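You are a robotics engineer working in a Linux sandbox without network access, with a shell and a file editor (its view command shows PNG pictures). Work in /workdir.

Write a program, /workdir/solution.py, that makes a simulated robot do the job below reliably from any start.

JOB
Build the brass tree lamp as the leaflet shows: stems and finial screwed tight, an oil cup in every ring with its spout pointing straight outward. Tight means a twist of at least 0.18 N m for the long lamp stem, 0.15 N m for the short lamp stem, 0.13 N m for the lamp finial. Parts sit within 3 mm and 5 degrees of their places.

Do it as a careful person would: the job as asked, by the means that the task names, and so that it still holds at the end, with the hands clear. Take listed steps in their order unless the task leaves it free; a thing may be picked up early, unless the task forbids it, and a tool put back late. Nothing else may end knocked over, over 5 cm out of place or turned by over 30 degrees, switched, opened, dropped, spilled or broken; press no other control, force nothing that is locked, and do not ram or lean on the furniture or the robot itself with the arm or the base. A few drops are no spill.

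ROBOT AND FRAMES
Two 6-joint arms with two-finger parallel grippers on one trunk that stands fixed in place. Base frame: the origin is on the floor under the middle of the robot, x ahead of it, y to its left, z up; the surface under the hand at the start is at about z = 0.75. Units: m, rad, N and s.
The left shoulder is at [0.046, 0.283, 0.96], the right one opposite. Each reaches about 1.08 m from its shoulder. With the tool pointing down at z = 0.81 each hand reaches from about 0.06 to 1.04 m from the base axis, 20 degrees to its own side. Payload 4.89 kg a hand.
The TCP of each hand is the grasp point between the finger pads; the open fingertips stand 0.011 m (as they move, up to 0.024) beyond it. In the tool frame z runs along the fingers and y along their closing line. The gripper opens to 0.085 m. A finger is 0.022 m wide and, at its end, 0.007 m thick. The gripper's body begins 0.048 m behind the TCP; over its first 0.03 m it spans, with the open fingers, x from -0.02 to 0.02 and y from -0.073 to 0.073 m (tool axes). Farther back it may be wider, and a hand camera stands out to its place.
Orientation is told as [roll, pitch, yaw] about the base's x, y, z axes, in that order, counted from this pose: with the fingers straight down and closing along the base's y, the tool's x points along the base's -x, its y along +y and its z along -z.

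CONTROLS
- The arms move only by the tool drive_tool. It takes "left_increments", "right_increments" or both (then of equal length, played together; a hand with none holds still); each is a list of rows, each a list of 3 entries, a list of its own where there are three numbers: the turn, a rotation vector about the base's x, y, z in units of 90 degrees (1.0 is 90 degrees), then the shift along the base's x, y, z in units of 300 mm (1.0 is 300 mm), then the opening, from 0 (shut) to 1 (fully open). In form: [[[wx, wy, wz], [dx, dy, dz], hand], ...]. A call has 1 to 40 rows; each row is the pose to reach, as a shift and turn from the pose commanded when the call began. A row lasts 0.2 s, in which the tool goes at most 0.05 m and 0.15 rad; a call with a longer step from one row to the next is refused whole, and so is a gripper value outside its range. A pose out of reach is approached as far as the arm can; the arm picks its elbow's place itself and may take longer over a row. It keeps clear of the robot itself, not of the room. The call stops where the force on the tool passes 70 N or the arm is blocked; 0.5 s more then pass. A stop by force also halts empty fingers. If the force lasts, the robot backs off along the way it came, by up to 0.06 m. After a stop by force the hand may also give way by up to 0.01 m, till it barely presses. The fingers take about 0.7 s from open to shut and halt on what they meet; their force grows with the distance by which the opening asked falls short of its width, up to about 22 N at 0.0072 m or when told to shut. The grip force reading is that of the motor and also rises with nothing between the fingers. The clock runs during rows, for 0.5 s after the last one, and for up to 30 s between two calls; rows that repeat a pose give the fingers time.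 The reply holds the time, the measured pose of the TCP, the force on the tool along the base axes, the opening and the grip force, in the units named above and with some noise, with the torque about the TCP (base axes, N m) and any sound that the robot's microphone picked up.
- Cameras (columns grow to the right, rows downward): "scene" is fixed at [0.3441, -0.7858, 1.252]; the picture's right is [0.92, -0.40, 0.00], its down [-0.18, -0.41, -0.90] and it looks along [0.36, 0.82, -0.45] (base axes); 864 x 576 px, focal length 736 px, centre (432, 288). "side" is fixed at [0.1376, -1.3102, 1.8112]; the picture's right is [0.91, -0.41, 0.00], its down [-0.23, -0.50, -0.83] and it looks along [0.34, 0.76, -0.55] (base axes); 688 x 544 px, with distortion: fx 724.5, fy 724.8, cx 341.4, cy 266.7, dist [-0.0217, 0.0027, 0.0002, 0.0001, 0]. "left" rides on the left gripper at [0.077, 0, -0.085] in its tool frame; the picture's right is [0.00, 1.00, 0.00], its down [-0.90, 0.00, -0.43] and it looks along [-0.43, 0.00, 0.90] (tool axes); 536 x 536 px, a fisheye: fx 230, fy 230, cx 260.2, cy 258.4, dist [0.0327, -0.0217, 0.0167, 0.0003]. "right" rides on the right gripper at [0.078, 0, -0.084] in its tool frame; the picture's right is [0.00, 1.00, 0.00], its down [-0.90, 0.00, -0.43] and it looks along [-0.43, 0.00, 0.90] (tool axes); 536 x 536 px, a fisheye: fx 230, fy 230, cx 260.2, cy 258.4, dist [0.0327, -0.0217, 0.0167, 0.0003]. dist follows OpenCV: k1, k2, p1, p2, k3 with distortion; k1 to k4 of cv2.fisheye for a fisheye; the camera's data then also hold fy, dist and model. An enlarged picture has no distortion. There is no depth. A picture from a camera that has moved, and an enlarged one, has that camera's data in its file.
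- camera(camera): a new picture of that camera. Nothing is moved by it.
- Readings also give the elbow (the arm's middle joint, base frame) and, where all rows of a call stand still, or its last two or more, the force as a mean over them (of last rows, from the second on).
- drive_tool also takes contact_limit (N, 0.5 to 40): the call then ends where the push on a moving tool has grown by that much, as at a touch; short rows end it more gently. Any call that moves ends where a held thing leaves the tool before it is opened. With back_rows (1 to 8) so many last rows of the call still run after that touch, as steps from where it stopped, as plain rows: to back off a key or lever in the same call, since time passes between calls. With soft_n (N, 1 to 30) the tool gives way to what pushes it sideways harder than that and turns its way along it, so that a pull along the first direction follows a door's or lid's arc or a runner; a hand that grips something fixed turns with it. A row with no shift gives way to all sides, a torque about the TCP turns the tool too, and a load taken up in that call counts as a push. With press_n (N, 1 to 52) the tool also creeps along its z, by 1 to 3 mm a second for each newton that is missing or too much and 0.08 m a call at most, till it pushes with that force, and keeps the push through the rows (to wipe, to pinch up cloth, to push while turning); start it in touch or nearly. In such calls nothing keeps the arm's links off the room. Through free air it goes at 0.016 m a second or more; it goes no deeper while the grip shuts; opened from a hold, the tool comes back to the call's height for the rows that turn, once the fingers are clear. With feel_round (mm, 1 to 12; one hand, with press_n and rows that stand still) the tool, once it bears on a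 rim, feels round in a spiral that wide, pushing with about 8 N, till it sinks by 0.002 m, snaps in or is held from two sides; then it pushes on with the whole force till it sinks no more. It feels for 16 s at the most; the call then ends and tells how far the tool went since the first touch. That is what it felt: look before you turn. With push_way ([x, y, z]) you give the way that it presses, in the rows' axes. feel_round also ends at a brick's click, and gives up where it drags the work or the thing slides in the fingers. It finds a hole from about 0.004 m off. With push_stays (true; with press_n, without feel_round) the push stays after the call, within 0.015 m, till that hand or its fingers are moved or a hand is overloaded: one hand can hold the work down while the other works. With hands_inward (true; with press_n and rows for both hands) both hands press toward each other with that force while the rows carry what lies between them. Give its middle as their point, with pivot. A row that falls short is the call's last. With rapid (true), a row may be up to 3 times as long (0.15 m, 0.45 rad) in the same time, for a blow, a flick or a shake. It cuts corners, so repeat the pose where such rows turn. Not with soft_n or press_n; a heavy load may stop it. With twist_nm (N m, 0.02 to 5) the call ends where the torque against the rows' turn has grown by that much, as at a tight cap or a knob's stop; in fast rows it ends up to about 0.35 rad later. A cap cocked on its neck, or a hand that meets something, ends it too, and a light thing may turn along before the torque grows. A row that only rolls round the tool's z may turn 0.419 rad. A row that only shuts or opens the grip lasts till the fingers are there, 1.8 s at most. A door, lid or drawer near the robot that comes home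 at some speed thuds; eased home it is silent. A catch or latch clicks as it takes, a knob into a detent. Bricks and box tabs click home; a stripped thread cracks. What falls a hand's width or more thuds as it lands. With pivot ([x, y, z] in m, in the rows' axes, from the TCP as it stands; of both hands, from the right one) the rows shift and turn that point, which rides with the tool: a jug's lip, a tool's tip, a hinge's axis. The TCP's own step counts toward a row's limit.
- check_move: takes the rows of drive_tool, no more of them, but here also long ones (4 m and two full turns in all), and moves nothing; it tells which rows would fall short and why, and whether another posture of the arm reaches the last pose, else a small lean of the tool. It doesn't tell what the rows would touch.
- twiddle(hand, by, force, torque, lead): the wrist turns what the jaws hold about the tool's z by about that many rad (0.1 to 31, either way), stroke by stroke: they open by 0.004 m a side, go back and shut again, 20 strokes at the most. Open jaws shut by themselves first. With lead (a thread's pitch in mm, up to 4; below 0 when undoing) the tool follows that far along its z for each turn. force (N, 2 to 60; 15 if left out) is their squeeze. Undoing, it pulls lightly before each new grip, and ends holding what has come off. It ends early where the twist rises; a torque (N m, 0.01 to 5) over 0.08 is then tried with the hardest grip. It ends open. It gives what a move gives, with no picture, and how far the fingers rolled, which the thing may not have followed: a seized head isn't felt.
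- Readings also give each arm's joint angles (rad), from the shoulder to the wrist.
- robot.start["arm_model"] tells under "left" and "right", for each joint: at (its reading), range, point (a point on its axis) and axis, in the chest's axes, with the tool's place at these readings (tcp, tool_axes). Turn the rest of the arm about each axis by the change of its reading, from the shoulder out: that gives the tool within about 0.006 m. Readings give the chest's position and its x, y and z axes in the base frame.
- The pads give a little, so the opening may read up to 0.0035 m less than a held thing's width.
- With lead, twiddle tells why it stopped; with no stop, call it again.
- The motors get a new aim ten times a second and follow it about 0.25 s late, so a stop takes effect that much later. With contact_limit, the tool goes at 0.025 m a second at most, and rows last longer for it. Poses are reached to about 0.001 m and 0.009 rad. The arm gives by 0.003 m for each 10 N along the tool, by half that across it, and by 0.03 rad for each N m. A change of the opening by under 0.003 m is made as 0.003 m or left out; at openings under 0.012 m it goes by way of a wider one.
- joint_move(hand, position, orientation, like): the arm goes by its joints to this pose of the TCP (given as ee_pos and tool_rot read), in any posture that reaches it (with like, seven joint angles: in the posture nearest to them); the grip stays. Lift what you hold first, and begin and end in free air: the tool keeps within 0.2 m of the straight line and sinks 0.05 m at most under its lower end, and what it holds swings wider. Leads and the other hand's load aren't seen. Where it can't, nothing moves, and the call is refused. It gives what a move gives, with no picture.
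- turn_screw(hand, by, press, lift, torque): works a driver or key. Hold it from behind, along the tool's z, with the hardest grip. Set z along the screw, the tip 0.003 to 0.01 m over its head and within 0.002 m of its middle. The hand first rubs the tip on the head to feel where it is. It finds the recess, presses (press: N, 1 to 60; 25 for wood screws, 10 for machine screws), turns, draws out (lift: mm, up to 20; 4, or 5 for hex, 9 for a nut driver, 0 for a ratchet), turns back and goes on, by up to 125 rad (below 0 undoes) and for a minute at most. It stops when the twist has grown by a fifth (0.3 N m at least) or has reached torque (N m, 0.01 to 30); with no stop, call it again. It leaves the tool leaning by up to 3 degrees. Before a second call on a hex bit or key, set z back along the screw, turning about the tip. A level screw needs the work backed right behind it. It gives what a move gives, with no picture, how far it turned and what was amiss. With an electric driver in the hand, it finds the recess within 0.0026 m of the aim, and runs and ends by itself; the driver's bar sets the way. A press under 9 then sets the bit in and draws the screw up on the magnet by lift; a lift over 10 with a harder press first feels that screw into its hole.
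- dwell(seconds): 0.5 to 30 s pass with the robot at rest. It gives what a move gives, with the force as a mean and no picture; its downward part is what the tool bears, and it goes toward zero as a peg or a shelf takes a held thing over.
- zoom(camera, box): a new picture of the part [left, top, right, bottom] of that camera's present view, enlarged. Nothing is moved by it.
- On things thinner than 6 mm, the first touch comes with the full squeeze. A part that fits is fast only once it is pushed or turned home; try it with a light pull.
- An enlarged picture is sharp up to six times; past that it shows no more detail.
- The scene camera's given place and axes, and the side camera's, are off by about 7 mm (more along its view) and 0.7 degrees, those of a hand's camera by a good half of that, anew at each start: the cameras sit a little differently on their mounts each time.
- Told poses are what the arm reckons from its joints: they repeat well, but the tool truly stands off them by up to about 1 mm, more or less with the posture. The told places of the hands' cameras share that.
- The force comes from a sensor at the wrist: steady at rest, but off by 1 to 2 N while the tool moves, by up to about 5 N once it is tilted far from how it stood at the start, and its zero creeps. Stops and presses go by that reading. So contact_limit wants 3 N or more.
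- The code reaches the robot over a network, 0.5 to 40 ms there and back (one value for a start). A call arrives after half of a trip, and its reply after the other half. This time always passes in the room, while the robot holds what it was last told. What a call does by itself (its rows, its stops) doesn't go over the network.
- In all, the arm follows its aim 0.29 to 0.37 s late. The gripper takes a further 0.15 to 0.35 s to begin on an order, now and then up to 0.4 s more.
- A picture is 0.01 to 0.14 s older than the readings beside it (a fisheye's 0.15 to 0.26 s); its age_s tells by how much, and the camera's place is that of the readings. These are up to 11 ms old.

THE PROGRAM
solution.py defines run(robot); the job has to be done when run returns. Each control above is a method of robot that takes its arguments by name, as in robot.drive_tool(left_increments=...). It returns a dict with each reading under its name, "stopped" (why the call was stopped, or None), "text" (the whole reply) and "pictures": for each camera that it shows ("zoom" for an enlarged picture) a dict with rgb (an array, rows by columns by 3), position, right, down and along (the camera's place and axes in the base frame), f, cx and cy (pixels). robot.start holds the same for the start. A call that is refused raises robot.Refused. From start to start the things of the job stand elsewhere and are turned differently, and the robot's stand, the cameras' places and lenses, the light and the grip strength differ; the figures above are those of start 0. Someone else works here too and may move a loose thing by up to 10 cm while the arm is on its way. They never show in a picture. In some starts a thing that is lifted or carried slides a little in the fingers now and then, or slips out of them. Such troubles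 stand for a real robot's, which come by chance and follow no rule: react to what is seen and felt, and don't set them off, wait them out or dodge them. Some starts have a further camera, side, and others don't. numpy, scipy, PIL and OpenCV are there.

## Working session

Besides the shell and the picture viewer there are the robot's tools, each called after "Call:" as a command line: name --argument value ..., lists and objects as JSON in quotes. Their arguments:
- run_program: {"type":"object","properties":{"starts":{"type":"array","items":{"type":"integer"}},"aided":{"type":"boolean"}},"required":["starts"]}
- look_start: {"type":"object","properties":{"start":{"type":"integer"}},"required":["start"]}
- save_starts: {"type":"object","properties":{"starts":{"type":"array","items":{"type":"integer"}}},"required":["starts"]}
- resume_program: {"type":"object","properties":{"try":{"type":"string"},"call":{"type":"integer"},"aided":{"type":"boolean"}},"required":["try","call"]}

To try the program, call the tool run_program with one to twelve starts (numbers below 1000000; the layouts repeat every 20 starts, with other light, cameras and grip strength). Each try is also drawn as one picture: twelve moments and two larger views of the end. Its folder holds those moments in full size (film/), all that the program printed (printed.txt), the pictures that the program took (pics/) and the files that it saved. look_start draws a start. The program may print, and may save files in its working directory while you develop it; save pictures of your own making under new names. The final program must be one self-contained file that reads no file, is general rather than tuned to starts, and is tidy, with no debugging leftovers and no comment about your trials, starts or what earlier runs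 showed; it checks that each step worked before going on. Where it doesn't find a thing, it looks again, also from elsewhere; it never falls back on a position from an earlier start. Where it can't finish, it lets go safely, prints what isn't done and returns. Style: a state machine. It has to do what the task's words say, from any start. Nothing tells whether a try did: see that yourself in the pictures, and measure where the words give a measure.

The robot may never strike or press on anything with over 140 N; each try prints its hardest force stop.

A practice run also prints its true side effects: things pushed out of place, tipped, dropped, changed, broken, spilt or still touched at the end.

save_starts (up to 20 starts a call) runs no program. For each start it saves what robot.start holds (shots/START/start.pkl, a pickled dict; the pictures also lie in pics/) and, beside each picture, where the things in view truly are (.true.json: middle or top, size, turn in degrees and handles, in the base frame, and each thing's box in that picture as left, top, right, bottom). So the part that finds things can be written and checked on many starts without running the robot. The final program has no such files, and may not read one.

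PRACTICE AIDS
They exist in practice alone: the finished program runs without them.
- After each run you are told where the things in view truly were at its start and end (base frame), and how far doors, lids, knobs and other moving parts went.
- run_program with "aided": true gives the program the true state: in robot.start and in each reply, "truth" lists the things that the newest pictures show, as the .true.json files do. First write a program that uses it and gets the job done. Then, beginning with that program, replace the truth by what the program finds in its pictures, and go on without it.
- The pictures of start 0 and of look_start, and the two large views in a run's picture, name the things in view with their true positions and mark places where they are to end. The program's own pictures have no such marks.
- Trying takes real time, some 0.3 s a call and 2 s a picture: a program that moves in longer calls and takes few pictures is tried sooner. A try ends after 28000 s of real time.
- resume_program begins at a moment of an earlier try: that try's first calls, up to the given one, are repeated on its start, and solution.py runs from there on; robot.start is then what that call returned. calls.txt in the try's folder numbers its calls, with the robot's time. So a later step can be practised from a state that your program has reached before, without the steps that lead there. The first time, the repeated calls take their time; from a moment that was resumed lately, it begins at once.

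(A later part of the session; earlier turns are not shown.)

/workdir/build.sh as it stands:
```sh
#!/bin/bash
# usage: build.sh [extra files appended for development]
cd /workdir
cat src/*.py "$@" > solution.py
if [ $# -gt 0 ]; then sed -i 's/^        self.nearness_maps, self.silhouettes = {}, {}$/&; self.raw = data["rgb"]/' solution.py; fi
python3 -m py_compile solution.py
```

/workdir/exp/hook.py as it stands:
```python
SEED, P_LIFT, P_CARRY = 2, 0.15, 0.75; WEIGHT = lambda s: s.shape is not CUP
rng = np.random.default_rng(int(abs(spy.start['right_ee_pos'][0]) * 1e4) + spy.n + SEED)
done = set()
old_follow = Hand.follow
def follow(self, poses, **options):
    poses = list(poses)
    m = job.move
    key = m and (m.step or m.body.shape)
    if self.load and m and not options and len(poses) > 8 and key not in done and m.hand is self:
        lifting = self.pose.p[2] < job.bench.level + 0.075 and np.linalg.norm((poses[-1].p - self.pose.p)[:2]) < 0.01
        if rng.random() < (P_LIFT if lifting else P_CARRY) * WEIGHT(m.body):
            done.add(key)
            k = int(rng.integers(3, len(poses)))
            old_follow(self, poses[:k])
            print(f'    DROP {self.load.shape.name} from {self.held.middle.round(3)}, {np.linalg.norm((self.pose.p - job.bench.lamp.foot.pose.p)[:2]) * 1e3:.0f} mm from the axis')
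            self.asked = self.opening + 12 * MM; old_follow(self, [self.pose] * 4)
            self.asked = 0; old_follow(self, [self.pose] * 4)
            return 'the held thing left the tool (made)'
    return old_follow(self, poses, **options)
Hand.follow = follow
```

```bash
cd /workdir && cat src/45_plan.py src/50_look.py
```

```text
# ---------------------------------------------------------------- planning a move

Grip = collections.namedtuple('Grip', 'tool width opening way')
Grip.__doc__ = """The tool's pose in the part's frame, the part's width between the pads, the opening with which the
fingers come and go, and the direction in which the part is lifted off."""
Move = collections.namedtuple('Move', 'hand body grip goal step')
Move.__doc__ = 'A part to be taken to a goal: on the lamp for this step, or on the mat if step is None.'
HOVER, LEAST_GAP, GOOD_GAP = 55 * MM, 1.5 * MM, 6 * MM
LAMP_RADIUS = TIERS[0].reach + 29 * MM
UPRIGHT, TIPPED = np.eye(3), rot(-Y * 78 * DEG)


class Take:
    """A hand with a grip, and the cost of the two."""

    def __init__(self, cost, hand, grip):
        self.cost, self.hand, self.grip = cost, hand, grip


def standing(body):
    return body.pose.tilt < 20 * DEG


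def grip_axes(body, firm):
    """The tool's axes in the part's frame, closing across the part's axis, the fingers pointing more or less down."""
    up = body.pose.R[2]
    level = bearing(up) if abs(up[2]) < 0.95 else 0.0
    most = 0 if body.shape in TIERS or (firm and body.shape in SPINDLES) else 30 if firm else 180
    for turn in level + np.arange(0, 360, 10 if firm else 15) * DEG:
        if abs(up @ heading(turn + math.pi / 2)) < 0.52:
            for pitch in np.arange(-most, min(most + 1, 180), 15 if firm else 7.5) * DEG:
                if up @ (R := rot(Z * turn) @ rot(Y * pitch) @ DOWN)[:, 2] < -math.cos(61 * DEG):
                    yield R


def grips(body, firm):
    """Tool poses for taking a body, each with its grips and their costs. Only firm ones are good enough to set it on the lamp."""
    hold, up = body.shape.hold, body.pose.R[2]
    headroom = body.pose(Z * hold.height)[2] - body.skin[:, 2].min() - 2.5 * MM
    for R in grip_axes(body, firm):
        across = body.shape.vertices @ R[:, 1] if body.shape is CUP else np.array([-0.5, 0.5]) * hold.width
        width, (edge, slope, plunge) = np.ptp(across), up @ R
        if firm and width > hold.width + 0.5 * MM:
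            continue
        for aside, depth in ((0, hold.depth), (0, 4 * MM), (8 * MM * np.clip(-3 * edge, -1, 1), 3 * MM)):
            dip = (PAD_WIDTH / 2 - abs(aside)) * abs(edge) - depth * plunge + (width / 2 + 7 * MM) * abs(slope)
            if dip < headroom:
                break
        pinch = np.array([aside, -(across.min() + across.max()) / 2, fingertip(width) - depth])
        tool = Pose(R, Z * hold.height - R @ pinch + up * np.clip(dip - headroom, 0, 2.5 * MM))
        cost = 2 * abs(slope) + 2 * math.acos(min(1, -plunge)) * standing(body)
        cost += math.asin(min(1, abs(R[0, 1]))) * (body.shape is CUP)
        ways = [Z] if firm or plunge < -0.9 else [Z, -body.pose.R @ R[:, 2]]
        spares = [14 * MM] if abs(slope) > 0.3 else [14 * MM, 7 * MM]
        yield tool, [(cost + 0.5 * i + 0.4 * j, Grip(tool, width, width + spare, way))
                     for i, way in enumerate(ways) for j, spare in enumerate(spares)]


def above(pose, height=HOVER, way=Z):
    return pose.shifted(way * height)


def cheapest(options, rate):
    """The option with the least cost plus rating, or None. Ratings aren't negative and are dear to work out."""
    least, chosen = math.inf, None
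    for cost, option in sorted(options, key=lambda pair: pair[0]):
        if cost >= least - 0.15:
            break
        if (total := cost + rate(option)) < least:
            least, chosen = total, option
    return chosen


def strain(hand, tool):
    """The cost of a long reach and of a wrist near the end of its range; inf out of reach."""
    slack = min(hand.arm.slack(tool), hand.arm.slack(above(tool)))
    if slack < 4 * MM:
        return math.inf
    return 0.005 / (slack + 0.01) + 0.5 * abs(tool.p[1] - hand.arm.base[1]) + 0.03 * hand.arm.roll(tool) ** 2


def slant(R):
    """The cost of a tool that leans far or closes on a slope where it lets go."""
    lean = angle_between(R[:, 2], -Z)
    return 2 * max(0.0, lean - 45 * DEG) + abs(R[2, 1]) if lean < 70 * DEG and abs(R[2, 1]) < 0.52 else math.inf


class Planner:
    """Chooses hands, grips and places for the table as it is known now. Costs are inf for what can't be done."""

    def __init__(self, bench, hands):
        self.bench, self.hands = bench, hands
        self.takes, self.taking = functools.cache(self.takes), functools.cache(self.taking)

    def supposing(self, lamp=None, old=None, new=None):
        """A planner for the table as it would be with another lamp, or with an old body replaced by a new one."""
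        bench = copy.copy(self.bench)
        bench.lamp = lamp or bench.lamp
        bench.replace(old, new)
        return Planner(bench, self.hands)

    def access(self, hand, body, tool, opening, way=Z):
        """The cost of crowding where the hand comes down to this pose, leaving the body out."""
        room, hover = Room(self.bench, hand.arm, opening, without=body), above(tool, HOVER, way)
        if room.gap(tool) < LEAST_GAP or room.gap(hover) < GOOD_GAP or not room.passes(hover, tool, lambda pose: LEAST_GAP):
            return math.inf
        return 2 * max(0.0, 1 - room.near(tool, room.boxes) / GOOD_GAP)

    def takes(self, body, firm=False):
        """Costs, hands and grips within reach of the body."""
        takes = []
        for (tool, variants), hand in itertools.product(grips(body, firm), self.hands):
            if (effort := strain(hand, body.pose @ tool)) < math.inf:
                takes += [Take(cost + effort, hand, grip) for cost, grip in variants]
        return sorted(takes, key=lambda take: take.cost)

    def taking(self, body, take):
        """The cost of crowding in taking the body this way and lifting it."""
        hand, grip = take.hand, take.grip
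        if hand.load:
            return 0.0
        tool = body.pose @ grip.tool
        cost = self.access(hand, body, tool, grip.opening, grip.way)
        cost += sum(np.linalg.norm(tool.p - failed.p) < 0.02 and np.linalg.norm(rotvec(tool.R @ failed.R.T)) < 0.25
                    for failed in self.bench.failed_grips)
        if cost == math.inf:
            return cost
        laden = Room(self.bench, hand.arm, grip.width, body.at(grip.tool.inv()), body)
        lifted = (above(tool, height, grip.way) for height in (0.03, HOVER))
        return cost if laden.passes(*lifted, lambda pose: 3 * MM) else math.inf

    def best_move(self, body, takes, goals, step=None, useful=lambda goal: True):
        """The cheapest move of the body to one of the goals."""
        def rate(option):
            take, goal = option
            cost = self.taking(body, take)
            if cost < math.inf:
                cost += self.access(take.hand, body, goal @ take.grip.tool, take.grip.opening)
            return cost if cost < math.inf and useful(goal) else math.inf

        options = []
        for take, goal in itertools.product(takes, goals):
            tool = goal @ take.grip.tool
            options.append((take.cost + slant(tool.R) + strain(take.hand, tool), (take, goal)))
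        best = cheapest(options, rate)
        return best and Move(best[0].hand, body, best[0].grip, best[1], step)

    def mounting(self, body, step):
        """A move that takes the body straight to its place on the lamp."""
        if not standing(body):
            return None
        places = self.bench.lamp.places(step)
        if step.shape in SPINDLES:
            places = [places[0].turned(Z * turn) for turn in np.arange(0, 360, 60) * DEG]
        return self.best_move(body, self.takes(body, True), places, step)

    def spots(self, body, radius):
        """Free places for the body, well away from the lamp, the roomiest and handiest first."""
        (spots, room), axis = self.bench.free_spots(body), self.bench.lamp.foot.pose.p
        room, away = room - radius, np.linalg.norm(spots - axis, axis=1) - radius - LAMP_RADIUS
        costs = (np.linalg.norm(spots - body.middle, axis=1) + np.abs(spots[:, 0] - axis[0] + 0.05)
                 + 8 * np.maximum(0.05 - room, 0) + 8 * np.maximum(0.06 - away, 0))
        chosen = []
        for k in np.argsort(costs):
            if room[k] > 12 * MM and away[k] > 25 * MM and all(np.linalg.norm(spots[k] - spot) > 0.06 for spot in chosen):
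                chosen.append(spots[k])
        return chosen

    def shifting(self, body, R, useful=None, takes=None):
        """A move that sets the body down on the mat, turned like R but for its yaw.

        useful(planner, body) tells whether the body will be of use where it then is.
        """
        @functools.cache
        def of_use(goal):
            moved = body.at(goal)
            return not useful or useful(self.supposing(old=body, new=moved), moved)

        rated = sorted(((take.cost + slant(R @ take.grip.tool.R), take) for take in takes or self.takes(body)),
                       key=lambda pair: pair[0])
        takes = list(itertools.islice((take for cost, take in rated if cost < math.inf and self.taking(body, take) < math.inf), 80))
        rest = resting(body.shape, R)
        radius = np.linalg.norm(rest(body.shape.vertices)[:, :2], axis=1).max()
        for spot in self.spots(body, radius)[:12] if takes else ():
            goals = [upright(spot, turn) @ rest for turn in np.arange(0, 360, 45) * DEG]
            alike = R is UPRIGHT and body.shape is not CUP
            if move := self.best_move(body, takes, goals, useful=lambda goal: of_use(goals[0] if alike else goal)):
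                return move
        return None

    def staging(self, body, step):
        """A move that stands the body where a hand can take it on to the lamp."""
        return self.shifting(body, UPRIGHT, lambda planner, moved: planner.mounting(moved, step))

    def tipping(self, body):
        """A move that lays an overturned cup on its side, from where it can be stood up."""
        return self.shifting(body, TIPPED) if body.shape is CUP and body.pose.tilt > 100 * DEG else None

    def turning(self, body):
        """A move that puts a lying part down as it lies, but where it can be stood up or tipped."""
        return None if standing(body) else self.shifting(
            body, body.pose.R, lambda planner, moved: planner.shifting(moved, UPRIGHT) or planner.tipping(moved))

    def clearing(self, body):
        """A move that takes the body out of the way."""
        return self.shifting(body, UPRIGHT) or self.tipping(body) or self.turning(body)

    def putting_down(self, hand):
        """A move that sets down what the hand holds."""
        body, width = hand.held, max(hand.opening, hand.load.shape.hold.width)
        takes = [Take(0.0, hand, Grip(hand.load.pose.inv(), width, width + 10 * MM, Z))]
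        for move in filter(None, (self.shifting(body, R, takes=takes) for R in (UPRIGHT, body.pose.R))):
            return move
        raise Trouble(f'no place was found to put the {body.shape.name} down')

    def shut_in(self):
        """The loose parts that the finished lamp would leave no room to take from above."""
        later = self.supposing(self.bench.lamp.finished())
        return [body for body in self.bench.loose if self.from_axis(body) < 0.2 and not any(
            take.grip.way is Z and later.taking(body, take) < 1 for take in self.takes(body, standing(body)))]

    def from_axis(self, body):
        return np.linalg.norm((body.skin - self.bench.lamp.foot.pose.p)[:, :2], axis=1).min()

    def moves(self, step):
        """What could be done toward the step, the most direct first; None for what turns out not to work."""
        for body in self.shut_in():
            yield body.shape is step.shape and self.mounting(body, step) or self.clearing(body)
        parts = sorted((body for body in self.bench.loose if body.shape is step.shape), key=self.from_axis)
        yield from (self.mounting(body, step) for body in parts)
        yield from (self.staging(body, step) for body in parts)
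        yield from map(self.tipping, parts)
        yield from map(self.turning, parts)
        for body in parts:
            around = cKDTree(body.skin)
            yield from (self.clearing(other) for other in self.bench.loose
                        if other is not body and around.query(other.skin)[0].min() < 25 * MM)

    def next_move(self, step):
        return next(filter(None, self.moves(step)), None)


# ---------------------------------------------------------------- moving about and looking

CALIBRATION_VIEWS = [(0.34, 0, 0.05, 0), (0.25, -1.9, 0.35, 0), (0.27, -0.9, 0.95, 0.5), (0.23, 0, 0.6, 0),
                     (0.27, 0.9, 0.95, 0.5), (0.25, 1.9, 0.35, 0), (0.22, 2.7, 0.15, 0)]


class Station:
    """The two hands at the table: takes them from place to place and keeps the bench up to date."""

    def __init__(self, robot):
        self.hands = [Hand(robot, 'left'), Hand(robot, 'right')]
        self.bench = Bench()

    def room(self, hand):
        return Room(self.bench, hand.arm, hand.opening if hand.load else max(hand.opening, hand.asked), hand.load)

    def go(self, hand, goal):
        """Takes the hand to the goal; slowly, if there is only a narrow way."""
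        for margin, step in ((TRAVEL_GAP, 0.04), (4 * MM, 0.015)):
            if legs := self.room(hand).route(hand.pose, goal, margin):
                return hand.move(*legs, step=step)
        raise Trouble(f'no clear way was found for the {hand.side} hand')

    def park(self, hand):
        rest = Pose(DOWN, (0.45, hand.arm.base[1] * 1.07, 1.08))
        if np.linalg.norm(hand.pose.p - rest.p) > 0.02:
            self.go(hand, rest)

    def rise(self, hand):
        hand.move(self.room(hand).retreat(hand.pose, HOVER), step=0.02)

    def travel(self, hand, goal):
        for other in self.hands:
            if other is not hand:
                self.park(other)
        self.go(hand, goal)

    def nearest_hand(self, point):
        return min(self.hands, key=lambda hand: np.linalg.norm(point - hand.arm.base))

    def can_pose(self, hand, pose):
        return hand.arm.slack(pose) > 8 * MM and self.room(hand).gap(pose) > TRAVEL_GAP

    def look(self, hand, point, radius, poses):
        """A list with a picture of the point from the first of these poses that the hand can take, if any."""
        for pose in poses:
            if self.can_pose(hand, pose) and self.room(hand).route(hand.pose, pose):
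                self.travel(hand, pose)
                return [hand.picture(point, radius)]
        return []

    def look_around(self, hand, point, radius, views):
        """Pictures of the point, each from a distance, a side counted from the robot's, a slant and a lean."""
        home = bearing(hand.arm.base - point)
        return [picture for distance, side, slant, lean in views
                for picture in self.look(hand, point, radius, [hand.eye_on(point, distance, home + side, slant, lean)])]

    def look_down(self, hand, point, distance, radius, side=0.0):
        """A list with a picture of the point from as nearly overhead as the hand can get."""
        home, outward = bearing(hand.arm.base - point), math.copysign(2.2, hand.arm.base[1])
        poses = (hand.eye_on(point, distance, home + turn, 0).shifted(back * heading(home))
                 for back in np.arange(0, 0.3, 0.02) for turn in (side, outward))
        return self.look(hand, point, radius, poses)

    def look_aslant(self, hand, point, distance, radius, count, sides=np.linspace(-2.4, 2.4, 17)):
        """Pictures of the point from so many sides, far apart, and with nothing in the way if that can be had."""
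        home, cloud = bearing(hand.arm.base - point), self.bench.cloud().data
        poses = [hand.eye_on(point, distance, home + side, 0.9, 0.45) for side in sides]
        poses = [pose for pose in poses if self.can_pose(hand, pose)]
        eyes = [pose(hand.mount.p) for pose in poses]
        clear = [pose for pose, eye in zip(poses, eyes)
                 if segment_distance(cloud, point + 0.5 * radius * unit(eye - point), eye) > 8 * MM]
        poses = clear if len(clear) > count else poses
        chosen = np.unique(np.linspace(0, len(poses) - 1, min(count, len(poses))).round().astype(int))
        return [picture for k in chosen for picture in self.look(hand, point, radius, [poses[k]])]

    def look_closely(self, point):
        hand = self.nearest_hand(point)
        return self.look_aslant(hand, point, 0.23, 0.09, 3) + self.look_down(hand, point, 0.25, 0.09)

    def look_at_lamp(self):
        """Pictures of the whole lamp from both sides, from the front and from above."""
        foot, top = self.bench.lamp.foot.pose.p, max(body.skin[:, 2].max() for body in self.bench.lamp.values())
        point, pictures = np.array([*foot[:2], 0.3 * foot[2] + 0.7 * top]), []
        for hand in self.hands:
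            pictures += self.look_aslant(hand, point, 0.3, 0.17, 2, np.sign(-hand.arm.base[1]) * np.linspace(0, 1.8, 7))
        return pictures + self.look_down(hand, point, top - point[2] + 0.19, 0.13)

    def lookouts(self, hand):
        """Points that cover the hand's half of the mat."""
        (near, right), (_, left) = self.bench.mat
        across = np.linspace((left + right) / 2, left if hand.side == 'left' else right, 12)[[2, 7, 11]]
        return [np.array([near + x, y, self.bench.level]) for x, row in ((0.11, across), (0.36, across[::-1])) for y in row]

    def plan_of(self, pictures, screens):
        return Plan(pictures, self.bench.mat[0] - (0.25, 0.1), self.bench.mat[1] + 0.1, self.bench.level, screens)

    def review(self, pictures):
        """Corrects the loose parts that the pictures show to have shifted, and forgets those that are gone."""
        bench, plan = self.bench, self.plan_of(pictures, self.bench.fixtures())
        for body in list(bench.loose):
            views, others = plan.views_of(body), bench.others(body)
            if views and merit(views, body, others) < CONVINCING:
                seen = fit_resting(views, body, others, 6 * MM)
                if merit(views, seen, others) > CONVINCING:
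                    bench.replace(body, seen)
                elif likeness(views, body, others) < 0.5:
                    bench.replace(body)

    def pick_out(self, pictures, point):
        """Adds the missing parts that these pictures of the point show, however they lie."""
        bench = self.bench
        bench.loose += self.plan_of(pictures, bench.others()).find(bench.missing(), CONVINCING)
        while bench.missing() and (body := Stray(pictures, point, bench.others(), bench.floor).find(bench.missing())):
            bench.loose.append(body)

    def look_over(self, point):
        """Looks down on the table round the point, and closely at the brass there that isn't accounted for."""
        bench = self.bench
        pictures = self.look_down(self.nearest_hand(point), np.array([*point[:2], bench.level]), 0.33, 0.2)
        self.review(pictures)
        for _ in range(3):
            spots = [lump.middle for lump in self.plan_of(pictures, bench.others()).candidates(CUP, CUP.rests[0], 9)]
            spots = [spot for spot in spots if all(np.linalg.norm(spot - tried) > 0.04 for tried in bench.tried_spots)]
            if bench.missing() and spots:
                bench.tried_spots.append(spots[0])
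                self.review(close := self.look_closely(spots[0]))
                self.pick_out(close, spots[0])

    def note_bare_places(self, pictures):
        """Notes the pegs, and where things can be put down. A standing spindle may hide a peg."""
        bench = self.bench
        plan = self.plan_of(pictures, bench.others())
        bench.specks = (find_specks(plan, bench.mat),)
        spots = plan.points[::5, ::5][within(plan.points[::5, ::5], bench.mat, 0.04)]
        for body in bench.loose:
            if body.shape in SPINDLES:
                spots = spots[np.linalg.norm((spots - body.middle)[:, :2], axis=1) > 0.04]
        bench.bare = spots

    def check_lamp(self, pictures, held=()):
        """Fits the lamp to the pictures, seeking it farther afield if it isn't where it was. Returns whether it fits."""
        known, others = self.bench.lamp, [*held, *self.bench.loose]
        for reach in (0, 6 * MM, 0.11):
            lamp = known.sought(pictures, reach, others) if reach else known.fitted(pictures, others)
            if lamp.agreement(pictures, others) > 0.45:
                self.bench.lamp = lamp
                return True
        return False

    def seated(self, pictures, step):
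        """The cup or spindle of this step as the pictures show it on the lamp, or None."""
        lamp = self.bench.lamp
        others = self.bench.others(lamp[step])
        seen = fit_seated(pictures, lamp[step].at(lamp.place(step)), others)
        return seen if agreement(pictures, seen, others) > 0.4 else None

    def check_part(self, pictures, step):
        """Whether a cup or spindle sits in its place, after a closer look if it doesn't seem to.

        A cup that sits badly counts as a loose part again; a part that isn't there counts as missing.
        """
        bench, seen = self.bench, self.seated(pictures, step)
        if not bench.lamp.holds(seen, step):
            self.check_lamp(pictures := self.look_closely(bench.lamp.place(step)(12 * MM * Z)))
            seen = self.seated(pictures, step)
        bench.lamp[step], good = seen, bench.lamp.holds(seen, step)
        if not seen or (not good and step.shape is CUP):
            bench.replace(None, bench.lamp.pop(step))
        return good

    def look_over_lamp(self):
        """Checks the lamp and every cup on it, and looks on and under it for what is missing."""
        bench, pictures = self.bench, self.look_at_lamp()
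        self.check_lamp(pictures)
        self.review(pictures)
        self.pick_out(pictures, bench.lamp.stud_top(0))
        bench.adopt_cups()
        for step in [step for step in bench.lamp if step.shape is CUP]:
            if not self.check_part(pictures, step):
                self.pick_out(pictures, bench.lamp.stud_top(0))
```

```bash
cd /workdir && cat src/60_job.py; cat exp/devrun.py exp/sm.sh exp/off.py exp/p2.py
```

```text
# ---------------------------------------------------------------- the job

class Job(Station):
    """The state machine. Each state does one thing, checks it, and returns the next state."""
    MOST_TROUBLES, MOST_MOVES, MOST_DEAD_ENDS, MOST_SETBACKS = 40, 100, 3, 3
    STROKE = 3.0

    def __init__(self, robot):
        super().__init__(robot)
        self.move = self.last_seen = None
        self.troubles = self.moves = self.dead_ends = self.tries = self.setbacks = 0
        self.lost = collections.Counter()
        self.inspected = self.lamp_in_doubt = self.load_in_doubt = False

    def run(self, state):
        while state:
            try:
                state = state()
            except Trouble as trouble:
                print(f'{state.__name__}: {trouble}')
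                self.troubles += 1
                state = self.recover if self.troubles < self.MOST_TROUBLES else self.finish

    def look_round(self):
        """Finds the leaflet, the mat and the foot in wide views from high up."""
        bench, pictures = self.bench, []
        bench.unseen = 0.28
        for hand in self.hands:
            place = 0.74 - 0.03 * (self.troubles % 4), math.copysign(0.12 + 0.04 * (self.troubles % 3), hand.arm.base[1]), 1.12
            self.travel(hand, Pose(DOWN, place).turned(-0.3 * Y))
            pictures.append(hand.picture(np.array([0.76, 0, bench.level]), 0.3))
        corners = (0.4, -0.65), (1.15, 0.65)
        bench.leaflet = find_leaflet(Plan(pictures, *corners, bench.level))
        plan = Plan(pictures, *corners, bench.level, [bench.leaflet])
        bench.mat = find_mat(plan)
        for foot in plan.candidates(FOOT, FOOT.rests[0], 1):
            bench.lamp[FOOT_STEP], bench.unseen = foot, 0.115
            return self.survey
        raise Trouble('the lamp foot was not seen')

    def survey(self):
        """Calibrates each hand's camera on the foot and finds the parts."""
        bench, pictures = self.bench, []
        for hand in self.hands[::-1]:
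            known = bench.lamp.foot
            hand.mount, foot = calibrate(self.look_around(hand, known.pose(Z * 0.04), 0.09, CALIBRATION_VIEWS), known)
            if pictures and np.linalg.norm(known.pose.p - foot.pose.p) < 4 * MM:
                hand.offset = hand.offset + known.pose.p - foot.pose.p
            else:
                bench.lamp[FOOT_STEP], bench.level = foot, foot.pose.p[2]
            for point in self.lookouts(hand):
                pictures += self.look_down(hand, point, 0.39, 0.21)
        bench.leaflet = fit_leaflet(pictures, upright((*bench.leaflet.pose.p[:2], bench.level), bench.leaflet.pose.yaw))
        bench.mat = find_mat(self.plan_of(pictures, bench.fixtures()))
        bench.loose = self.plan_of(pictures, bench.fixtures()).find(bench.missing(), BELIEVABLE)
        self.note_bare_places(pictures)
        bench.unseen = 0.0
        return self.choose

    def choose(self):
        """Plans the next move."""
        bench, self.tries, self.setbacks = self.bench, 0, 0
        self.lost &= bench.missing()
        if self.moves >= self.MOST_MOVES or self.dead_ends >= self.MOST_DEAD_ENDS:
            return self.finish
        if bench.missing() - self.lost:
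            return self.search
        if self.lamp_in_doubt:
            return self.inspect
        step = next((step for step in STEPS if step not in bench.lamp), None)
        if step is None:
            return self.finish if self.inspected else self.inspect
        self.move, self.moves = Planner(bench, self.hands).next_move(step), self.moves + 1
        if self.move:
            return self.approach
        self.dead_ends += 1
        self.lost.clear()
        for body in [body for body in bench.loose if body.shape is step.shape]:
            self.last_seen = body.middle
            self.review(pictures := self.look_closely(body.middle))
            bench.replace(body)
            self.pick_out(pictures, body.middle)
        raise Trouble(f'no way was found to bring the {describe(step)}')

    def search(self):
        """Looks for missing parts: where one was last seen, about the lamp, and then all over the table."""
        bench, self.bench.tried_spots = self.bench, []
        points = [point for hand in self.hands for point in self.lookouts(hand)]
        points += [np.array([bench.mat[0][0] - 0.15, y, bench.level]) for y in np.linspace(*bench.mat[:, 1], 4)]
        first = points[0] if self.last_seen is None else self.last_seen
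        looks = [functools.partial(self.look_over, point)
                 for point in [first, *sorted(points, key=lambda point: np.linalg.norm(point - first))]]
        near_lamp = np.linalg.norm((first - bench.lamp.foot.pose.p)[:2]) < LAMP_RADIUS + 0.02
        looks.insert(0 if near_lamp else 1, self.look_over_lamp)
        for look in looks:
            look()
            if not bench.missing() - self.lost:
                return self.choose
        self.lost = bench.missing()
        raise Trouble('not found: ' + ', '.join(shape.name for shape in self.lost))

    def approach(self):
        """Goes over the part and looks at it closely."""
        hand, body, grip = self.move[:3]
        hand.asked, self.inspected, self.last_seen = grip.opening, False, body.middle
        self.bench.failed_grips.append(body.pose @ grip.tool)
        self.travel(hand, above(body.pose @ grip.tool, HOVER, grip.way))
        self.bench.failed_grips.pop()
        pictures, others = [hand.picture(body.middle, body.shape.radius + 15 * MM)], self.bench.others(body)
        seen = fit_resting(pictures, body, others, 8 * MM)
        if merit(pictures, seen, others) < 0.55:
            self.bench.failed_grips.append(body.pose @ grip.tool)
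            self.bench.replace(body)
            raise Trouble(f'the {body.shape.name} is not where it was')
        self.move = self.move._replace(body=self.bench.replace(body, seen))
        turn = np.linalg.norm(rotvec(seen.pose.R @ body.pose.R.T))
        return self.grasp if np.linalg.norm(seen.middle - body.middle) < 4 * MM and turn < 8 * DEG else self.choose

    def grasp(self):
        """Goes down, closes on the part and lifts it."""
        hand, body, grip = self.move[:3]
        tool, hold = body.pose @ grip.tool, body.shape.hold
        self.bench.failed_grips.append(tool)
        if hand.feel_to((above(tool, HOVER - 5 * MM, grip.way), 2 * MM), (above(tool, 10 * MM, grip.way), 5 * MM), (tool, 2.5 * MM)):
            raise Trouble(f'the fingers touched something on their way to the {body.shape.name}')
        hand.set_opening(0)
        if not hold.width - 4 * MM < hand.opening < grip.width + 2 * MM:
            raise Trouble(f'the fingers did not close on the {body.shape.name}')
        inside = hand.pose.inv() @ body.pose
        share = np.clip((hand.opening + 1.3 * MM - hold.width) / (grip.width - hold.width + 0.1 * MM), 0, 1)
        aside = share * grip.tool.inv()(Z * hold.height)[1]
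        hand.load = body.at(inside.shifted(Y * (aside - inside(Z * hold.height)[1])))
        self.bench.replace(body)
        self.bench.failed_grips.pop()
        hand.move(above(hand.pose, HOVER, grip.way), step=0.02)
        return self.carry

    def goal(self):
        """Where the part is to go."""
        _, _, _, goal, step = self.move
        if step is None:
            return goal
        if step.shape in SPINDLES:
            return upright(self.bench.lamp.place(step).p, goal.yaw)
        return min(self.bench.lamp.places(step), key=lambda place: abs(wrap(place.yaw - goal.yaw)))

    def tool_at(self, height):
        """The tool's pose that has the held part so high above its goal."""
        return above(self.goal() @ self.move.hand.load.pose.inv(), height)

    def carry(self):
        """Takes the part over its goal."""
        self.travel(self.move.hand, self.tool_at(45 * MM))
        return self.aim

    def aim(self):
        """Sees how the part sits in the fingers and where the lamp stands."""
        hand, step, others = self.move.hand, self.move.step, self.bench.others()
        if not hand.gripping:
            raise Trouble('the part has left the fingers')
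        picture = hand.picture((hand.held.middle + self.goal().p) / 2, max(hand.load.shape.radius + 0.03, 0.08))
        held = fit_held(picture, hand.held, others)
        self.load_in_doubt = agreement([picture], held, others) < 0.35
        if not self.load_in_doubt:
            hand.load = held.at(picture.tool.inv() @ held.pose)
        if step and self.load_in_doubt:
            raise Trouble(f'the {held.shape.name} was not seen well in the fingers')
        if step and step.shape in SPINDLES and hand.load.pose.tilt < math.pi - 2.5 * DEG:
            raise Trouble(f'the {held.shape.name} is askew in the fingers')
        if step and not self.check_lamp([picture], [held]):
            self.lamp_in_doubt = True
            raise Trouble('the lamp does not look as it should')
        return self.lower if np.linalg.norm(self.tool_at(45 * MM).p - hand.pose.p) < 15 * MM else self.carry

    def lower(self):
        """Lowers the part till it rests at its goal, or a spindle on the start of the thread."""
        hand, step = self.move.hand, self.move.step
        if step is None:
            entry = 30 * MM * self.load_in_doubt
        elif step.shape is CUP:
            entry = RING_HEIGHT - RING_FLOOR
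        else:
            entry = (self.bench.lamp.stud_top(step.level) - self.goal().p)[2]
        hand.settle(self.tool_at(entry + 10 * MM))
        hand.feel_to((self.tool_at(entry + 4 * MM), 3 * MM), (self.tool_at(-1.5 * MM), 1.2 * MM))
        short, threaded = (hand.held.pose.p - self.goal().p)[2], step and step.shape in SPINDLES
        if not hand.gripping:
            raise Trouble('the part has left the fingers')
        if short < (entry if threaded else 5 * MM) - 2.5 * MM:
            return self.screw if threaded else self.release
        self.tries += 1
        if step is None and (self.load_in_doubt or self.tries >= 2):
            self.load_in_doubt = True
            return self.release
        hand.move(self.tool_at(45 * MM), step=0.02)
        if self.tries >= 3:
            self.lamp_in_doubt = True
            raise Trouble(f'the {hand.load.shape.name} does not go down')
        return self.aim

    def let_go(self):
        """Notes the part at its goal; one that may topple or roll there has to be found anew."""
        hand, body, _, _, step = self.move
        body = body.at(self.goal())
        hand.load, self.last_seen = None, body.middle
        if step:
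            self.bench.lamp[step] = body
        elif standing(body) and not self.load_in_doubt:
            self.bench.replace(None, body)

    def centre_on_spindle(self, roll):
        """Sets the open fingers squarely round the spindle that is on the lamp."""
        hand, _, grip, _, step = self.move
        hand.set_opening(grip.opening)
        hand.settle(hand.arm.posed(self.bench.lamp.place(step)(grip.tool.p), -Z, roll))

    def screw(self):
        """Runs the spindle down its thread, to a little short of its seat."""
        hand, spindle = self.move.hand, self.move.step.shape
        self.let_go()
        left = 2 * math.pi * spindle.turns - 0.7 * self.STROKE
        while left > 0.5 and not hand.call('twiddle', hand=hand.side, by=min(left, 31), force=10, lead=spindle.pitch, torque=0.08):
            left -= max(1.0, hand.reading['fingers rolled'])
            self.centre_on_spindle(hand.arm.roll(hand.pose))
        return self.seat

    def seat(self):
        """Turns the spindle slowly till it meets its seat."""
        hand, pitch = self.move.hand, self.move.step.shape.pitch * MM
        for _ in range(16):
            self.centre_on_spindle(self.STROKE / 2)
            hand.set_opening(0)
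            stroke = [hand.pose.turned(-Z * turn).shifted(-Z * turn * pitch / (2 * math.pi))
                      for turn in np.linspace(0, self.STROKE, 61)[1:]]
            if hand.follow(stroke, twist_nm=0.06):
                return self.tighten
        return self.unscrew

    def tighten(self):
        """Turns the spindle on, a little at a time, till the wrist reads more than the twist that counts as tight.

        The pads' hold on the round band comes and goes as they slip, so the twist is also read after short steps.
        """
        hand, spindle = self.move.hand, self.move.step.shape
        for attempt in range(12):
            enough = spindle.twist + max(0.09 - 0.02 * attempt, 0.04)
            self.centre_on_spindle(0)
            if 'torque asked' in (hand.call('twiddle', hand=hand.side, by=0.3, force=60, lead=spindle.pitch, torque=enough) or ''):
                return self.release
            self.centre_on_spindle(0)
            hand.wait(1.0)
            zero = hand.read('torque')[2]
            hand.set_opening(0)
            for _ in range(7):
                hand.follow([hand.pose.turned(-Z * turn) for turn in (0.045, 0.09)])
                if hand.read('torque')[2] - zero > enough:
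                    return self.release
        return self.unscrew

    def unscrew(self):
        """Takes off a spindle that hasn't come down tight on its seat, to begin with it anew."""
        hand, _, grip, _, step = self.move
        tool = hand.arm.posed(self.bench.lamp[step].pose(grip.tool.p), -Z, 0)
        hand.set_opening(grip.opening)
        self.travel(hand, above(tool))
        hand.feel_to((tool, 3 * MM))
        for _ in range(5):
            hand.call('twiddle', hand=hand.side, by=-31, force=40, lead=-step.shape.pitch)
            if hand.opening < grip.width + 1 * MM:
                hand.asked, hand.load = 0, self.bench.lamp.pop(step).at(grip.tool.inv())
                self.rise(hand)
                raise Trouble(f'the {step.shape.name} did not come tight on its seat')
            self.centre_on_spindle(hand.arm.roll(hand.pose))
        self.bench.flaws.append(f'the {step.shape.name} is not tight on its seat')
        return self.finish

    def release(self):
        """Lets go and lifts the hand clear."""
        hand = self.move.hand
        hand.set_opening(self.move.grip.opening)
        self.let_go()
        self.rise(hand)
        return self.check if self.move.step else self.choose

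    def check(self):
        """Sees that the part sits on the lamp as it should."""
        bench, hand, step = self.bench, self.move.hand, self.move.step
        place = bench.lamp[step].pose.p
        pictures = [hand.picture(place, 0.07 if step.shape is CUP else TIERS[step.level].radius + 0.02)]
        if step.shape in SPINDLES:
            pictures += self.look_aslant(hand, place, 0.24, 0.12, 2, np.linspace(-1, 1, 5))
        fits = self.check_lamp(pictures) or self.check_lamp(self.look_at_lamp())
        if step.shape in TIERS:
            if fits and (step.level == 0 or bench.lamp.holds(bench.lamp[step], step)):
                return self.choose
            tier = bench.lamp.pop(step)
            bench.replace(None, tier if fits else None)
        elif self.check_part(pictures, step):
            return self.choose
        elif step in bench.lamp:
            return self.unscrew
        raise Trouble(f'the {describe(step)} does not sit as it should')

    def inspect(self):
        """Looks the whole lamp over."""
        self.look_over_lamp()
        self.inspected, self.lamp_in_doubt = True, False
        return self.choose

    def free(self, hand):
        """Opens a shut hand, after lowering what it still holds till that rests on something."""
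        if hand.load and hand.gripping:
            hand.feel_to((above(hand.pose, TABLE_HEIGHT - hand.pose.p[2]), 4 * MM))
        if hand.load:
            hand.load, self.last_seen = None, hand.pose.p
        if hand.asked == 0:
            hand.set_opening(hand.opening + 12 * MM)

    def recover(self):
        """Frees the hands, so that the job can go on from what is on the table."""
        self.setbacks += 1
        for hand in self.hands:
            if hand.load:
                hand.wait(1.0)
            if not (hand.load and hand.gripping) or self.setbacks > self.MOST_SETBACKS:
                self.free(hand)
            if self.room(hand).gap(hand.pose) < 8 * MM:
                self.rise(hand)
            if hand.load:
                self.move, self.tries = Planner(self.bench, self.hands).putting_down(hand), 0
                return self.carry
        return self.look_round if self.bench.unseen else self.choose

    def finish(self):
        """Sets down what is still held, takes the hands clear, and tells what isn't done."""
        for hand in self.hands:
            with contextlib.suppress(Trouble):
                self.free(hand)
                if self.room(hand).gap(hand.pose) < TRAVEL_GAP:
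                    self.rise(hand)
                self.park(hand)
        undone = self.bench.flaws + [f'the {describe(step)} is not mounted' for step in STEPS if step not in self.bench.lamp]
        print('Not done: ' + '; '.join(undone) + '.' if undone else 'The lamp is built.')
        return None


def run(robot):
    job = Job(robot)
    job.run(job.look_round)


# ---- development wrapper
import pickle, os, io, time, json, traceback
_G = globals()
_NAMED = {id(v): k for k, v in list(_G.items()) if isinstance(v, (type, Shape)) and not k.startswith('_') and getattr(v, '__module__', None) == __name__}
_SH = {s.name: s for s in PARTS}
class _P(pickle.Pickler):
    def persistent_id(s, o):
        if isinstance(o, _Spy): return ('robot', 0)
        if isinstance(o, Shape) and getattr(o, 'name', None) in _SH: return ('shape', o.name)
        if id(o) in _NAMED and _G[_NAMED[id(o)]] is o: return ('g', _NAMED[id(o)])
    def reducer_override(s, o):
        if isinstance(o, Body): return Body, (o.shape, o.pose)
        if isinstance(o, Hand):
            d = dict(o.__dict__); d['reading'] = {k: v for k, v in o.reading.items() if k not in ('pictures', 'truth', 'text')}
            d['lens'] = dict(o.lens, rgb=np.zeros((o.lens['rgb'].shape[0], 1, 3), np.uint8))
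            return object.__new__, (Hand,), d
        if isinstance(o, Picture):
            return _picture, (dict(rgb=o.raw, f=o.f, cx=o.centre[0] + .5, cy=o.centre[1] + .5), o.tool, o.tool.inv() @ o.camera, o.white_, o.opening_)
        if o is _picture: return NotImplemented
        return NotImplemented
def _picture(data, tool, mount, white, opening):
    P = Picture(data, tool, mount, white, [Body(Shape([box_loft(*b) for b in gripper_boxes(opening)[:8]], spacing=1.0), tool)])
    P.white_, P.opening_ = white, opening
    return P
_NAMED[id(_picture)] = '_picture'
class _U(pickle.Unpickler):
    robot = None
    def persistent_load(s, p):
        return s.robot if p[0] == 'robot' else _SH[p[1]] if p[0] == 'shape' else _G[p[1]]
def _dump(o, f):
    with open(f, 'wb') as h: _P(h).dump(o)
def _load(f, robot=None):
    u = _U(open(f, 'rb')); u.robot = robot
    return u.load()
class _Spy:
    def __init__(s, robot):
        s.robot, s.start, s.Refused, s.n, s.t, s.last = robot, robot.start, robot.Refused, 0, 0, robot.start
    def __getattr__(s, name):
        def call(**kw):
            s.n += 1
            r = s.last = getattr(s.robot, name)(**kw)
            s.t = r.get('t', s.t)
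            extra = [l for l in r.get('text', '').splitlines() if 'sound' in l.lower() or 'heard' in l.lower()]
            if extra: print(f'    #{s.n} SOUND', extra)
            if name == 'drive_tool':
                side = 'left' if 'left_increments' in kw else 'right'
                opts = {k: v for k, v in kw.items() if 'increments' not in k}
                if r['stopped'] or _VERBOSE:
                    print(f'    #{s.n} {side[0]} {len(kw[side + "_increments"])} rows {opts} -> {str(r["stopped"]).split("; the commanded")[0].replace("the force on the tool changed by as much as was asked", "touch")} F{np.round(r[side + "_contact_force"], 1)} T{np.round(r[side + "_torque"], 2)} op {r[side + "_opening"] * 1e3:.1f}')
            elif name not in ('zoom', 'dwell'):
                print(f'    #{s.n} {name} {kw} -> {r["stopped"]} |', ' '.join(l for l in r['text'].splitlines() if not l.startswith(('left_', 'right_', 'chest', 't:'))))
            return r
        return call
_VERBOSE = False
_print = print
def print(*a, **k):
    with open('log.txt', 'a') as f: _print(*a, file=f)
_pics = []
_old_picture = Hand.picture
def _new_picture(self, *a):
    P = _old_picture(self, *a); P.white_, P.opening_ = self.white, self.opening
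    _pics.append(P)
    return P
Hand.picture = _new_picture
_STATES = [k for k, v in vars(Job).items() if callable(v) and k not in ('__init__', 'run', 'goal', 'tool_at', 'let_go', 'centre_on_spindle') and v.__code__.co_argcount == 1]
def _wrap(name, fn):
    def state(self):
        spy = self.hands[0].robot
        _dump((self, name, spy.n), f'snap/{spy.n:04d}_{name}.pkl')
        m = self.move
        print(f'[{spy.n} t={spy.t:.0f} cpu={time.process_time():.0f}] {name}' + (f' {m.hand.side[0]} {m.body.shape.name} {m.body.middle.round(3)} -> {describe(m.step) if m.step else m.goal.p.round(3)} tilt {m.body.pose.tilt / DEG:.0f}->{m.goal.tilt / DEG:.0f} lean {angle_between((m.body.pose @ m.grip.tool).axis, -Z) / DEG:.0f} w {m.grip.width / MM:.0f}' if name == 'approach' else ''), flush=True)
        n = spy.n; _pics.clear()
        try: return fn(self)
        finally:
            if _pics: _dump(list(_pics), f'snap/{n:04d}_{name}.pics')
    state.__name__ = name
    return state
for _k in _STATES: setattr(Job, _k, _wrap(_k, getattr(Job, _k)))
_fh = fit_held
def fit_held(picture, held, others):
    r = _fh(picture, held, others); T = picture.tool; pinch = Z * held.shape.hold.height
    print('    held: shift', (T.R.T @ (r.pose(pinch) - held.pose(pinch)) / MM).round(2), 'turn', (T.R.T @ rotvec(r.pose.R @ held.pose.R.T) / DEG).round(1), 'agr %.2f->%.2f like %.2f' % (agreement([picture], held, others), agreement([picture], r, others), likeness([picture], r, others)))
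    return r
_lf = Lamp.fitted
def _fitted(self, pictures, others):
    r = _lf(self, pictures, others)
    fr = [b for s, b in r.items() if s.shape is not CUP]
    print('    lamp: shift', ((r.foot.pose.p - self.foot.pose.p) / MM).round(2), 'yaws', np.round([b.pose.yaw / DEG for b in fr if b.shape in TIERS], 1), 'agr', np.round([agreement(pictures, b, [o for o in r.values() if o is not b] + others) for b in fr], 2))
    return r
Lamp.fitted = _fitted
_fr = fit_resting
def fit_resting(pictures, body, others, reach=3 * MM):
    r = _fr(pictures, body, others, reach)
    if reach > 5 * MM: print('    close: shift', ((r.middle - body.middle) / MM).round(2), 'turn %.1f agr %.2f like %.2f' % (rotvec(r.pose.R @ body.pose.R.T)[2] / DEG, agreement(pictures, r, others), likeness(pictures, r, others)))
    return r
_fs = fit_seated
def fit_seated(pictures, body, others):
    r = _fs(pictures, body, others)
    print('    seated', body.shape.name, 'off', ((r.pose.p - body.pose.p) / MM).round(2), 'tilt %.1f turn %.1f agr %.2f' % (r.pose.tilt / DEG, wrap(r.pose.yaw - body.pose.yaw) / DEG, agreement(pictures, r, others)))
    return r
_ft = Hand.feel_to
def _feel(self, *legs, **k):
    r = _ft(self, *legs, **k)
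    print('      felt', r, 'off goal', ((self.pose.p - legs[-1][0].p) / MM).round(2))
    return r
Hand.feel_to = _feel
np.set_printoptions(precision=3, suppress=True, linewidth=200)
def run(robot):
    os.makedirs('snap', exist_ok=True)
    spy = _Spy(robot)
    if robot.start['t'] > 1:
        job, name, spy.n = _load(open('/workdir/exp/resume.txt').read().strip(), spy)
        for h in job.hands: h.reading = robot.start
        fresh = Job.__new__(Job); _si = Station.__init__; Station.__init__ = lambda *a: None; Job.__init__(fresh, None); Station.__init__ = _si
        for o, f in ((job, fresh), (job.bench, Bench())):
            for k, v in vars(f).items(): vars(o).setdefault(k, v)
    else:
        job, name = Job(spy), 'look_round'
    if os.path.exists('/workdir/exp/hook.py'): exec(open('/workdir/exp/hook.py').read(), dict(_G, job=job, spy=spy, _G=_G))
    job.run(getattr(job, name))
    if not vars(job).keys() & set(_STATES): _dump((job, 'end', spy.n), 'snap/end.pkl')
_sf = Stray.find
def _find(self, shapes):
    t = time.process_time(); r = _sf(self, shapes)
    print('    stray: seeds', len(self.seeds), 'views', len(self.pictures), r and (r.shape.name, r.middle.round(3), 'tilt %.0f agr %.2f like %.2f' % (r.pose.tilt / DEG, agreement(self.pictures, r, self.known), likeness(self.pictures, r, self.known))), '%.0fs' % (time.process_time() - t))
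    return r
Stray.find = _find
_pf = Plan.find
def _pfind(self, wanted, least):
    r = _pf(self, wanted, least)
    if len(r) < 8: print('    plan:', [(b.shape.name, b.middle.round(3).tolist(), round(b.pose.tilt / DEG)) for b in r])
    return r
Plan.find = _pfind
_hw = Hand.wait
def _wait(self, *a):
    _hw(self, *a); print('      wait: Tz %.3f op %.1f yaw %.3f' % (self.read('torque')[2], self.opening / MM, self.pose.yaw))
Hand.wait = _wait
def _judge(spy):
    T = {}
    for cam in ('scene', 'left', 'right'):
        for t in spy.robot.camera(camera=cam).get('truth') or []:
            T[(t['name'], tuple(t['centre']))] = t
    tiers = {t['name']: t for t in T.values() if 'tier' in t['name']}
    if not tiers: return
    out = []
    for c in (t for t in T.values() if 'cup' in t['name']):
        best = None
        for sh in TIERS:
            if sh.name in tiers:
                t = tiers[sh.name]; y0 = t['yaw'] + {6: 30, 4: 45, 3: _SMALL}[sh.arms]
                foot = next(x for x in T.values() if 'foot' in x['name'])
                for k in range(sh.arms):
                    a = y0 * DEG + k * sh.period
                    d = np.array(c['centre']) - np.array([*foot['centre'][:2], t['centre'][2] + 0.008]) - sh.reach * heading(a) - 0.0043 * heading(c["yaw"] * DEG)
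                    if best is None or np.linalg.norm(d) < best[0]: best = np.linalg.norm(d), wrap(c['yaw'] * DEG - a) / DEG, c['tilt'], sh.arms
        out.append(best)
    print('JUDGE', [(t['name'][:6], t['yaw'], t['tilt'], t['centre'][2]) for t in T.values() if 'cup' not in t['name']])
    print('JUDGE cups', len(out), ' '.join('%d:%.0f/%.0f/%.0f' % (n, d / MM, y, t) for d, y, t, n in sorted(out, key=lambda o: -o[3])))
_SMALL = 90
_run = run
def run(robot):
    _run(robot)
    _judge(_Spy(robot))
_hf = Hand.follow
def _follow(self, poses, **k):
    poses = list(poses); r = _hf(self, poses, **k)
    if len(poses) == 2 and not k: print('      step: Tz %.2f op %.1f gf %.0f' % (self.read('torque')[2], self.opening / MM, self.read('gripper_force')))
    return r
Hand.follow = _follow
#!/bin/bash
# summary of the runs with this number
for d in /workdir/runs/$1_start*; do echo "== $(basename $d) $(grep -E '^\[' $d/log.txt | tail -1)"
grep -E "^[a-zA-Z]|SOUND|DROP|stray: seeds [1-9]" $d/log.txt | sed 's/; the commanded pose is now the measured one//; s/stopped in row . (.* hand): //' | cut -c1-${2:-190}
awk '/\] tighten$/{printf " |"} $1=="step:"{printf " %s", $3; g=$7} /twiddle.*.by.: 0.3,/{printf " TW"} END{print " gf", g}' $d/log.txt; done
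exec(open('/workdir/exp/dev.py').read())
_src=open('/workdir/src/20_fit.py').read()
exec(_src.replace("self.nearness_maps, self.silhouettes = {}, {}","self.nearness_maps, self.silhouettes = {}, {}; self.raw = data['rgb']"))
exec(open('/workdir/exp/devrun.py').read());print=_print
def snaps(run): return sorted(glob.glob(f'/workdir/runs/{run}*/snap/*'))
def snap(run,key): return _load([f for f in snaps(run) if key in f.split('/')[-1]][0])
exec(open('/workdir/exp/p1.py').read().split("if __name__")[0])
rng=np.random.default_rng(int(sys.argv[1]))
def side(rng):
    return rot(Z*rng.uniform(0,6.3))@rot(-Y*58*DEG)@rot(Z*rng.choice([-150,150,-90,60,0,120])*DEG)
for trial in range(int(sys.argv[2])):
    n=rng.choice([1,4,8,10,13,18]);b,hands=bench_of(n);k=rng.choice([i for i,s in enumerate(STEPS) if s.shape is CUP]);P=Planner(b,hands)
    for s in STEPS[:k]:
        x=min((x for x in b.loose if x.shape is s.shape),key=P.from_axis);b.replace(x);b.lamp[s]=x.at(b.lamp.place(s))
    for x in list(b.loose):
        if P.from_axis(x)<.13 or x.shape is CUP and rng.random()<.0: b.replace(x)
    step=STEPS[k];kind=rng.choice(['up','down','side'])
    while True:
        R={'up':rot(Z*rng.uniform(0,6.3)),'down':rot(Z*rng.uniform(0,6.3))@rot(X*math.pi),'side':side(rng)}[kind]
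        r,a=rng.uniform(.085,.15),rng.uniform(-3.14,3.14);p=b.lamp.foot.pose.p+r*heading(a);p[2]=b.floor(p,0)
        cup=Body(CUP,upright(p)@resting(CUP,R))
        if b.cloud().query(cup.skin)[0].min()>1.5*MM: break
    b.loose.append(cup);out=[];t=time.time()
    for it in range(6):
        P=Planner(b,hands)
        m=P.mounting(cup,step) or (P.staging(cup,step) or P.tipping(cup) or P.turning(cup))
        if not m: out.append('FAIL');break
        A,C=m.body.pose@m.grip.tool,m.goal@m.grip.tool;b.replace(cup)
        ok=Room(b,m.hand.arm,m.grip.width,m.body.at(m.grip.tool.inv())).route(above(A,HOVER,m.grip.way),above(C,.045))
        out.append(f'{"mount" if m.step else "%.0f"%(m.goal.tilt/DEG)}({m.hand.side[0]} {angle_between(A.axis,-Z)/DEG:.0f}/{angle_between(C.axis,-Z)/DEG:.0f}{" slant" if m.grip.way is not Z else ""} w{m.grip.width/MM:.0f}{"" if ok else " NOROUTE"})')
        if m.step: break
        cup=cup.at(m.goal)
        if 70<m.goal.tilt/DEG<90: cup=cup.at(upright((*m.goal.p[:2],b.level))@resting(CUP,side(rng)))
        b.loose.append(cup)
    print(n,k,kind,'r %.0f at %.0f'%(r/MM,a/DEG),' '.join(out),'%.0fs'%(time.time()-t),flush=True)
```

```bash
cd /workdir && rm -f exp/hook.py && cp -r src /tmp/src_ctx5 && ./build.sh && wc solution.py && grep -n "open(\|pickle\|truth" solution.py; tail -40 runs/024_start8/log.txt | cut -c1-220; nproc
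```

```text
  2104  12529 105177 solution.py
[713 t=2384 cpu=467] recover
[713 t=2384 cpu=467] choose
[713 t=2384 cpu=467] search
    lamp: shift [ 0.19 -0.15 -0.08] yaws [ 0.1 45.4] agr [0.73 0.59 0.63 0.57 0.66]
    close: shift [ 0.94 -0.54  0.  ] turn 0.2 agr 0.50 like 0.87
    close: shift [-1.26 -2.33  0.  ] turn -0.8 agr 0.90 like 0.78
    plan: []
    stray: seeds 6 views 5 None 0s
    seated oil cup off [ 0.09 -0.21  0.63] tilt 0.4 turn 0.9 agr 0.66
    seated oil cup off [-0.17 -0.32 -0.33] tilt 0.2 turn 0.3 agr 0.71
    seated oil cup off [ 0.17 -0.16 -0.29] tilt 0.1 turn 0.2 agr 0.65
    seated oil cup off [ 0.15  0.31 -0.15] tilt 0.2 turn 0.0 agr 0.68
    seated oil cup off [-0.38 -0.78 -0.06] tilt 0.1 turn -0.3 agr 0.74
    seated oil cup off [0.28 0.09 0.03] tilt 0.3 turn 0.2 agr 0.71
    seated oil cup off [-0.38 -0.45  0.24] tilt 0.4 turn -0.1 agr 0.70
    seated oil cup off [-0.09  0.49 -0.05] tilt 0.1 turn -0.4 agr 0.77
    seated oil cup off [ 0.19 -0.46  0.26] tilt 0.3 turn -0.3 agr 0.71
    seated oil cup off [0.06 0.28 0.03] tilt 0.0 turn -0.1 agr 0.77
    close: shift [0.29 2.02 0.  ] turn 0.0 agr 0.67 like 0.75
    close: shift [-1.42 -0.42  0.  ] turn 0.8 agr 0.38 like 0.85
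    close: shift [0.23 0.73 0.  ] turn 0.1 agr 0.73 like 0.65
    close: shift [1.12 2.41 0.  ] turn -5.9 agr 0.80 like 0.81
    close: shift [-1.53 -0.81  0.  ] turn -0.1 agr 0.72 like 0.93
    close: shift [-0.5   0.77  0.  ] turn -0.4 agr 0.55 like 0.89
    close: shift [-0.31 -2.09  0.  ] turn -0.9 agr 0.54 like 0.92
    close: shift [-0.31  0.94  0.  ] turn 4.9 agr 0.31 like 0.86
    close: shift [ 0.18 -0.92  0.  ] turn 1.1 agr 0.45 like 0.89
search: not found: oil cup
[767 t=2581 cpu=520] recover
[767 t=2581 cpu=520] choose
    close: shift [1.31 0.07 0.  ] turn 0.0 agr 0.78 like 0.95
    plan: []
    stray: seeds 0 views 4 None 0s
choose: no way was found to bring the small lamp tier
[777 t=2607 cpu=525] recover
[777 t=2607 cpu=525] choose
[777 t=2607 cpu=525] finish
Not done: the small lamp tier is not mounted; the lamp finial is not mounted; the oil cup 1 of the small lamp tier is not mounted; the oil cup 2 of the small lamp tier is not mounted; the oil cup 3 of the small lamp tier
JUDGE [('lamp f', -90.0, 0, 0.81), ('large ', -30.0, 0, 0.842), ('medium', -89.0, 0, 0.928), ('small ', -61.0, 0, 0.767)]
JUDGE cups 12 6:1/0/0 6:0/0/0 6:0/1/0 6:1/1/0 6:1/1/0 6:1/0/0 6:339/60/0 4:1/-1/0 4:1/-1/0 4:1/0/0 4:1/-1/0 3:524/-26/56
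2
```

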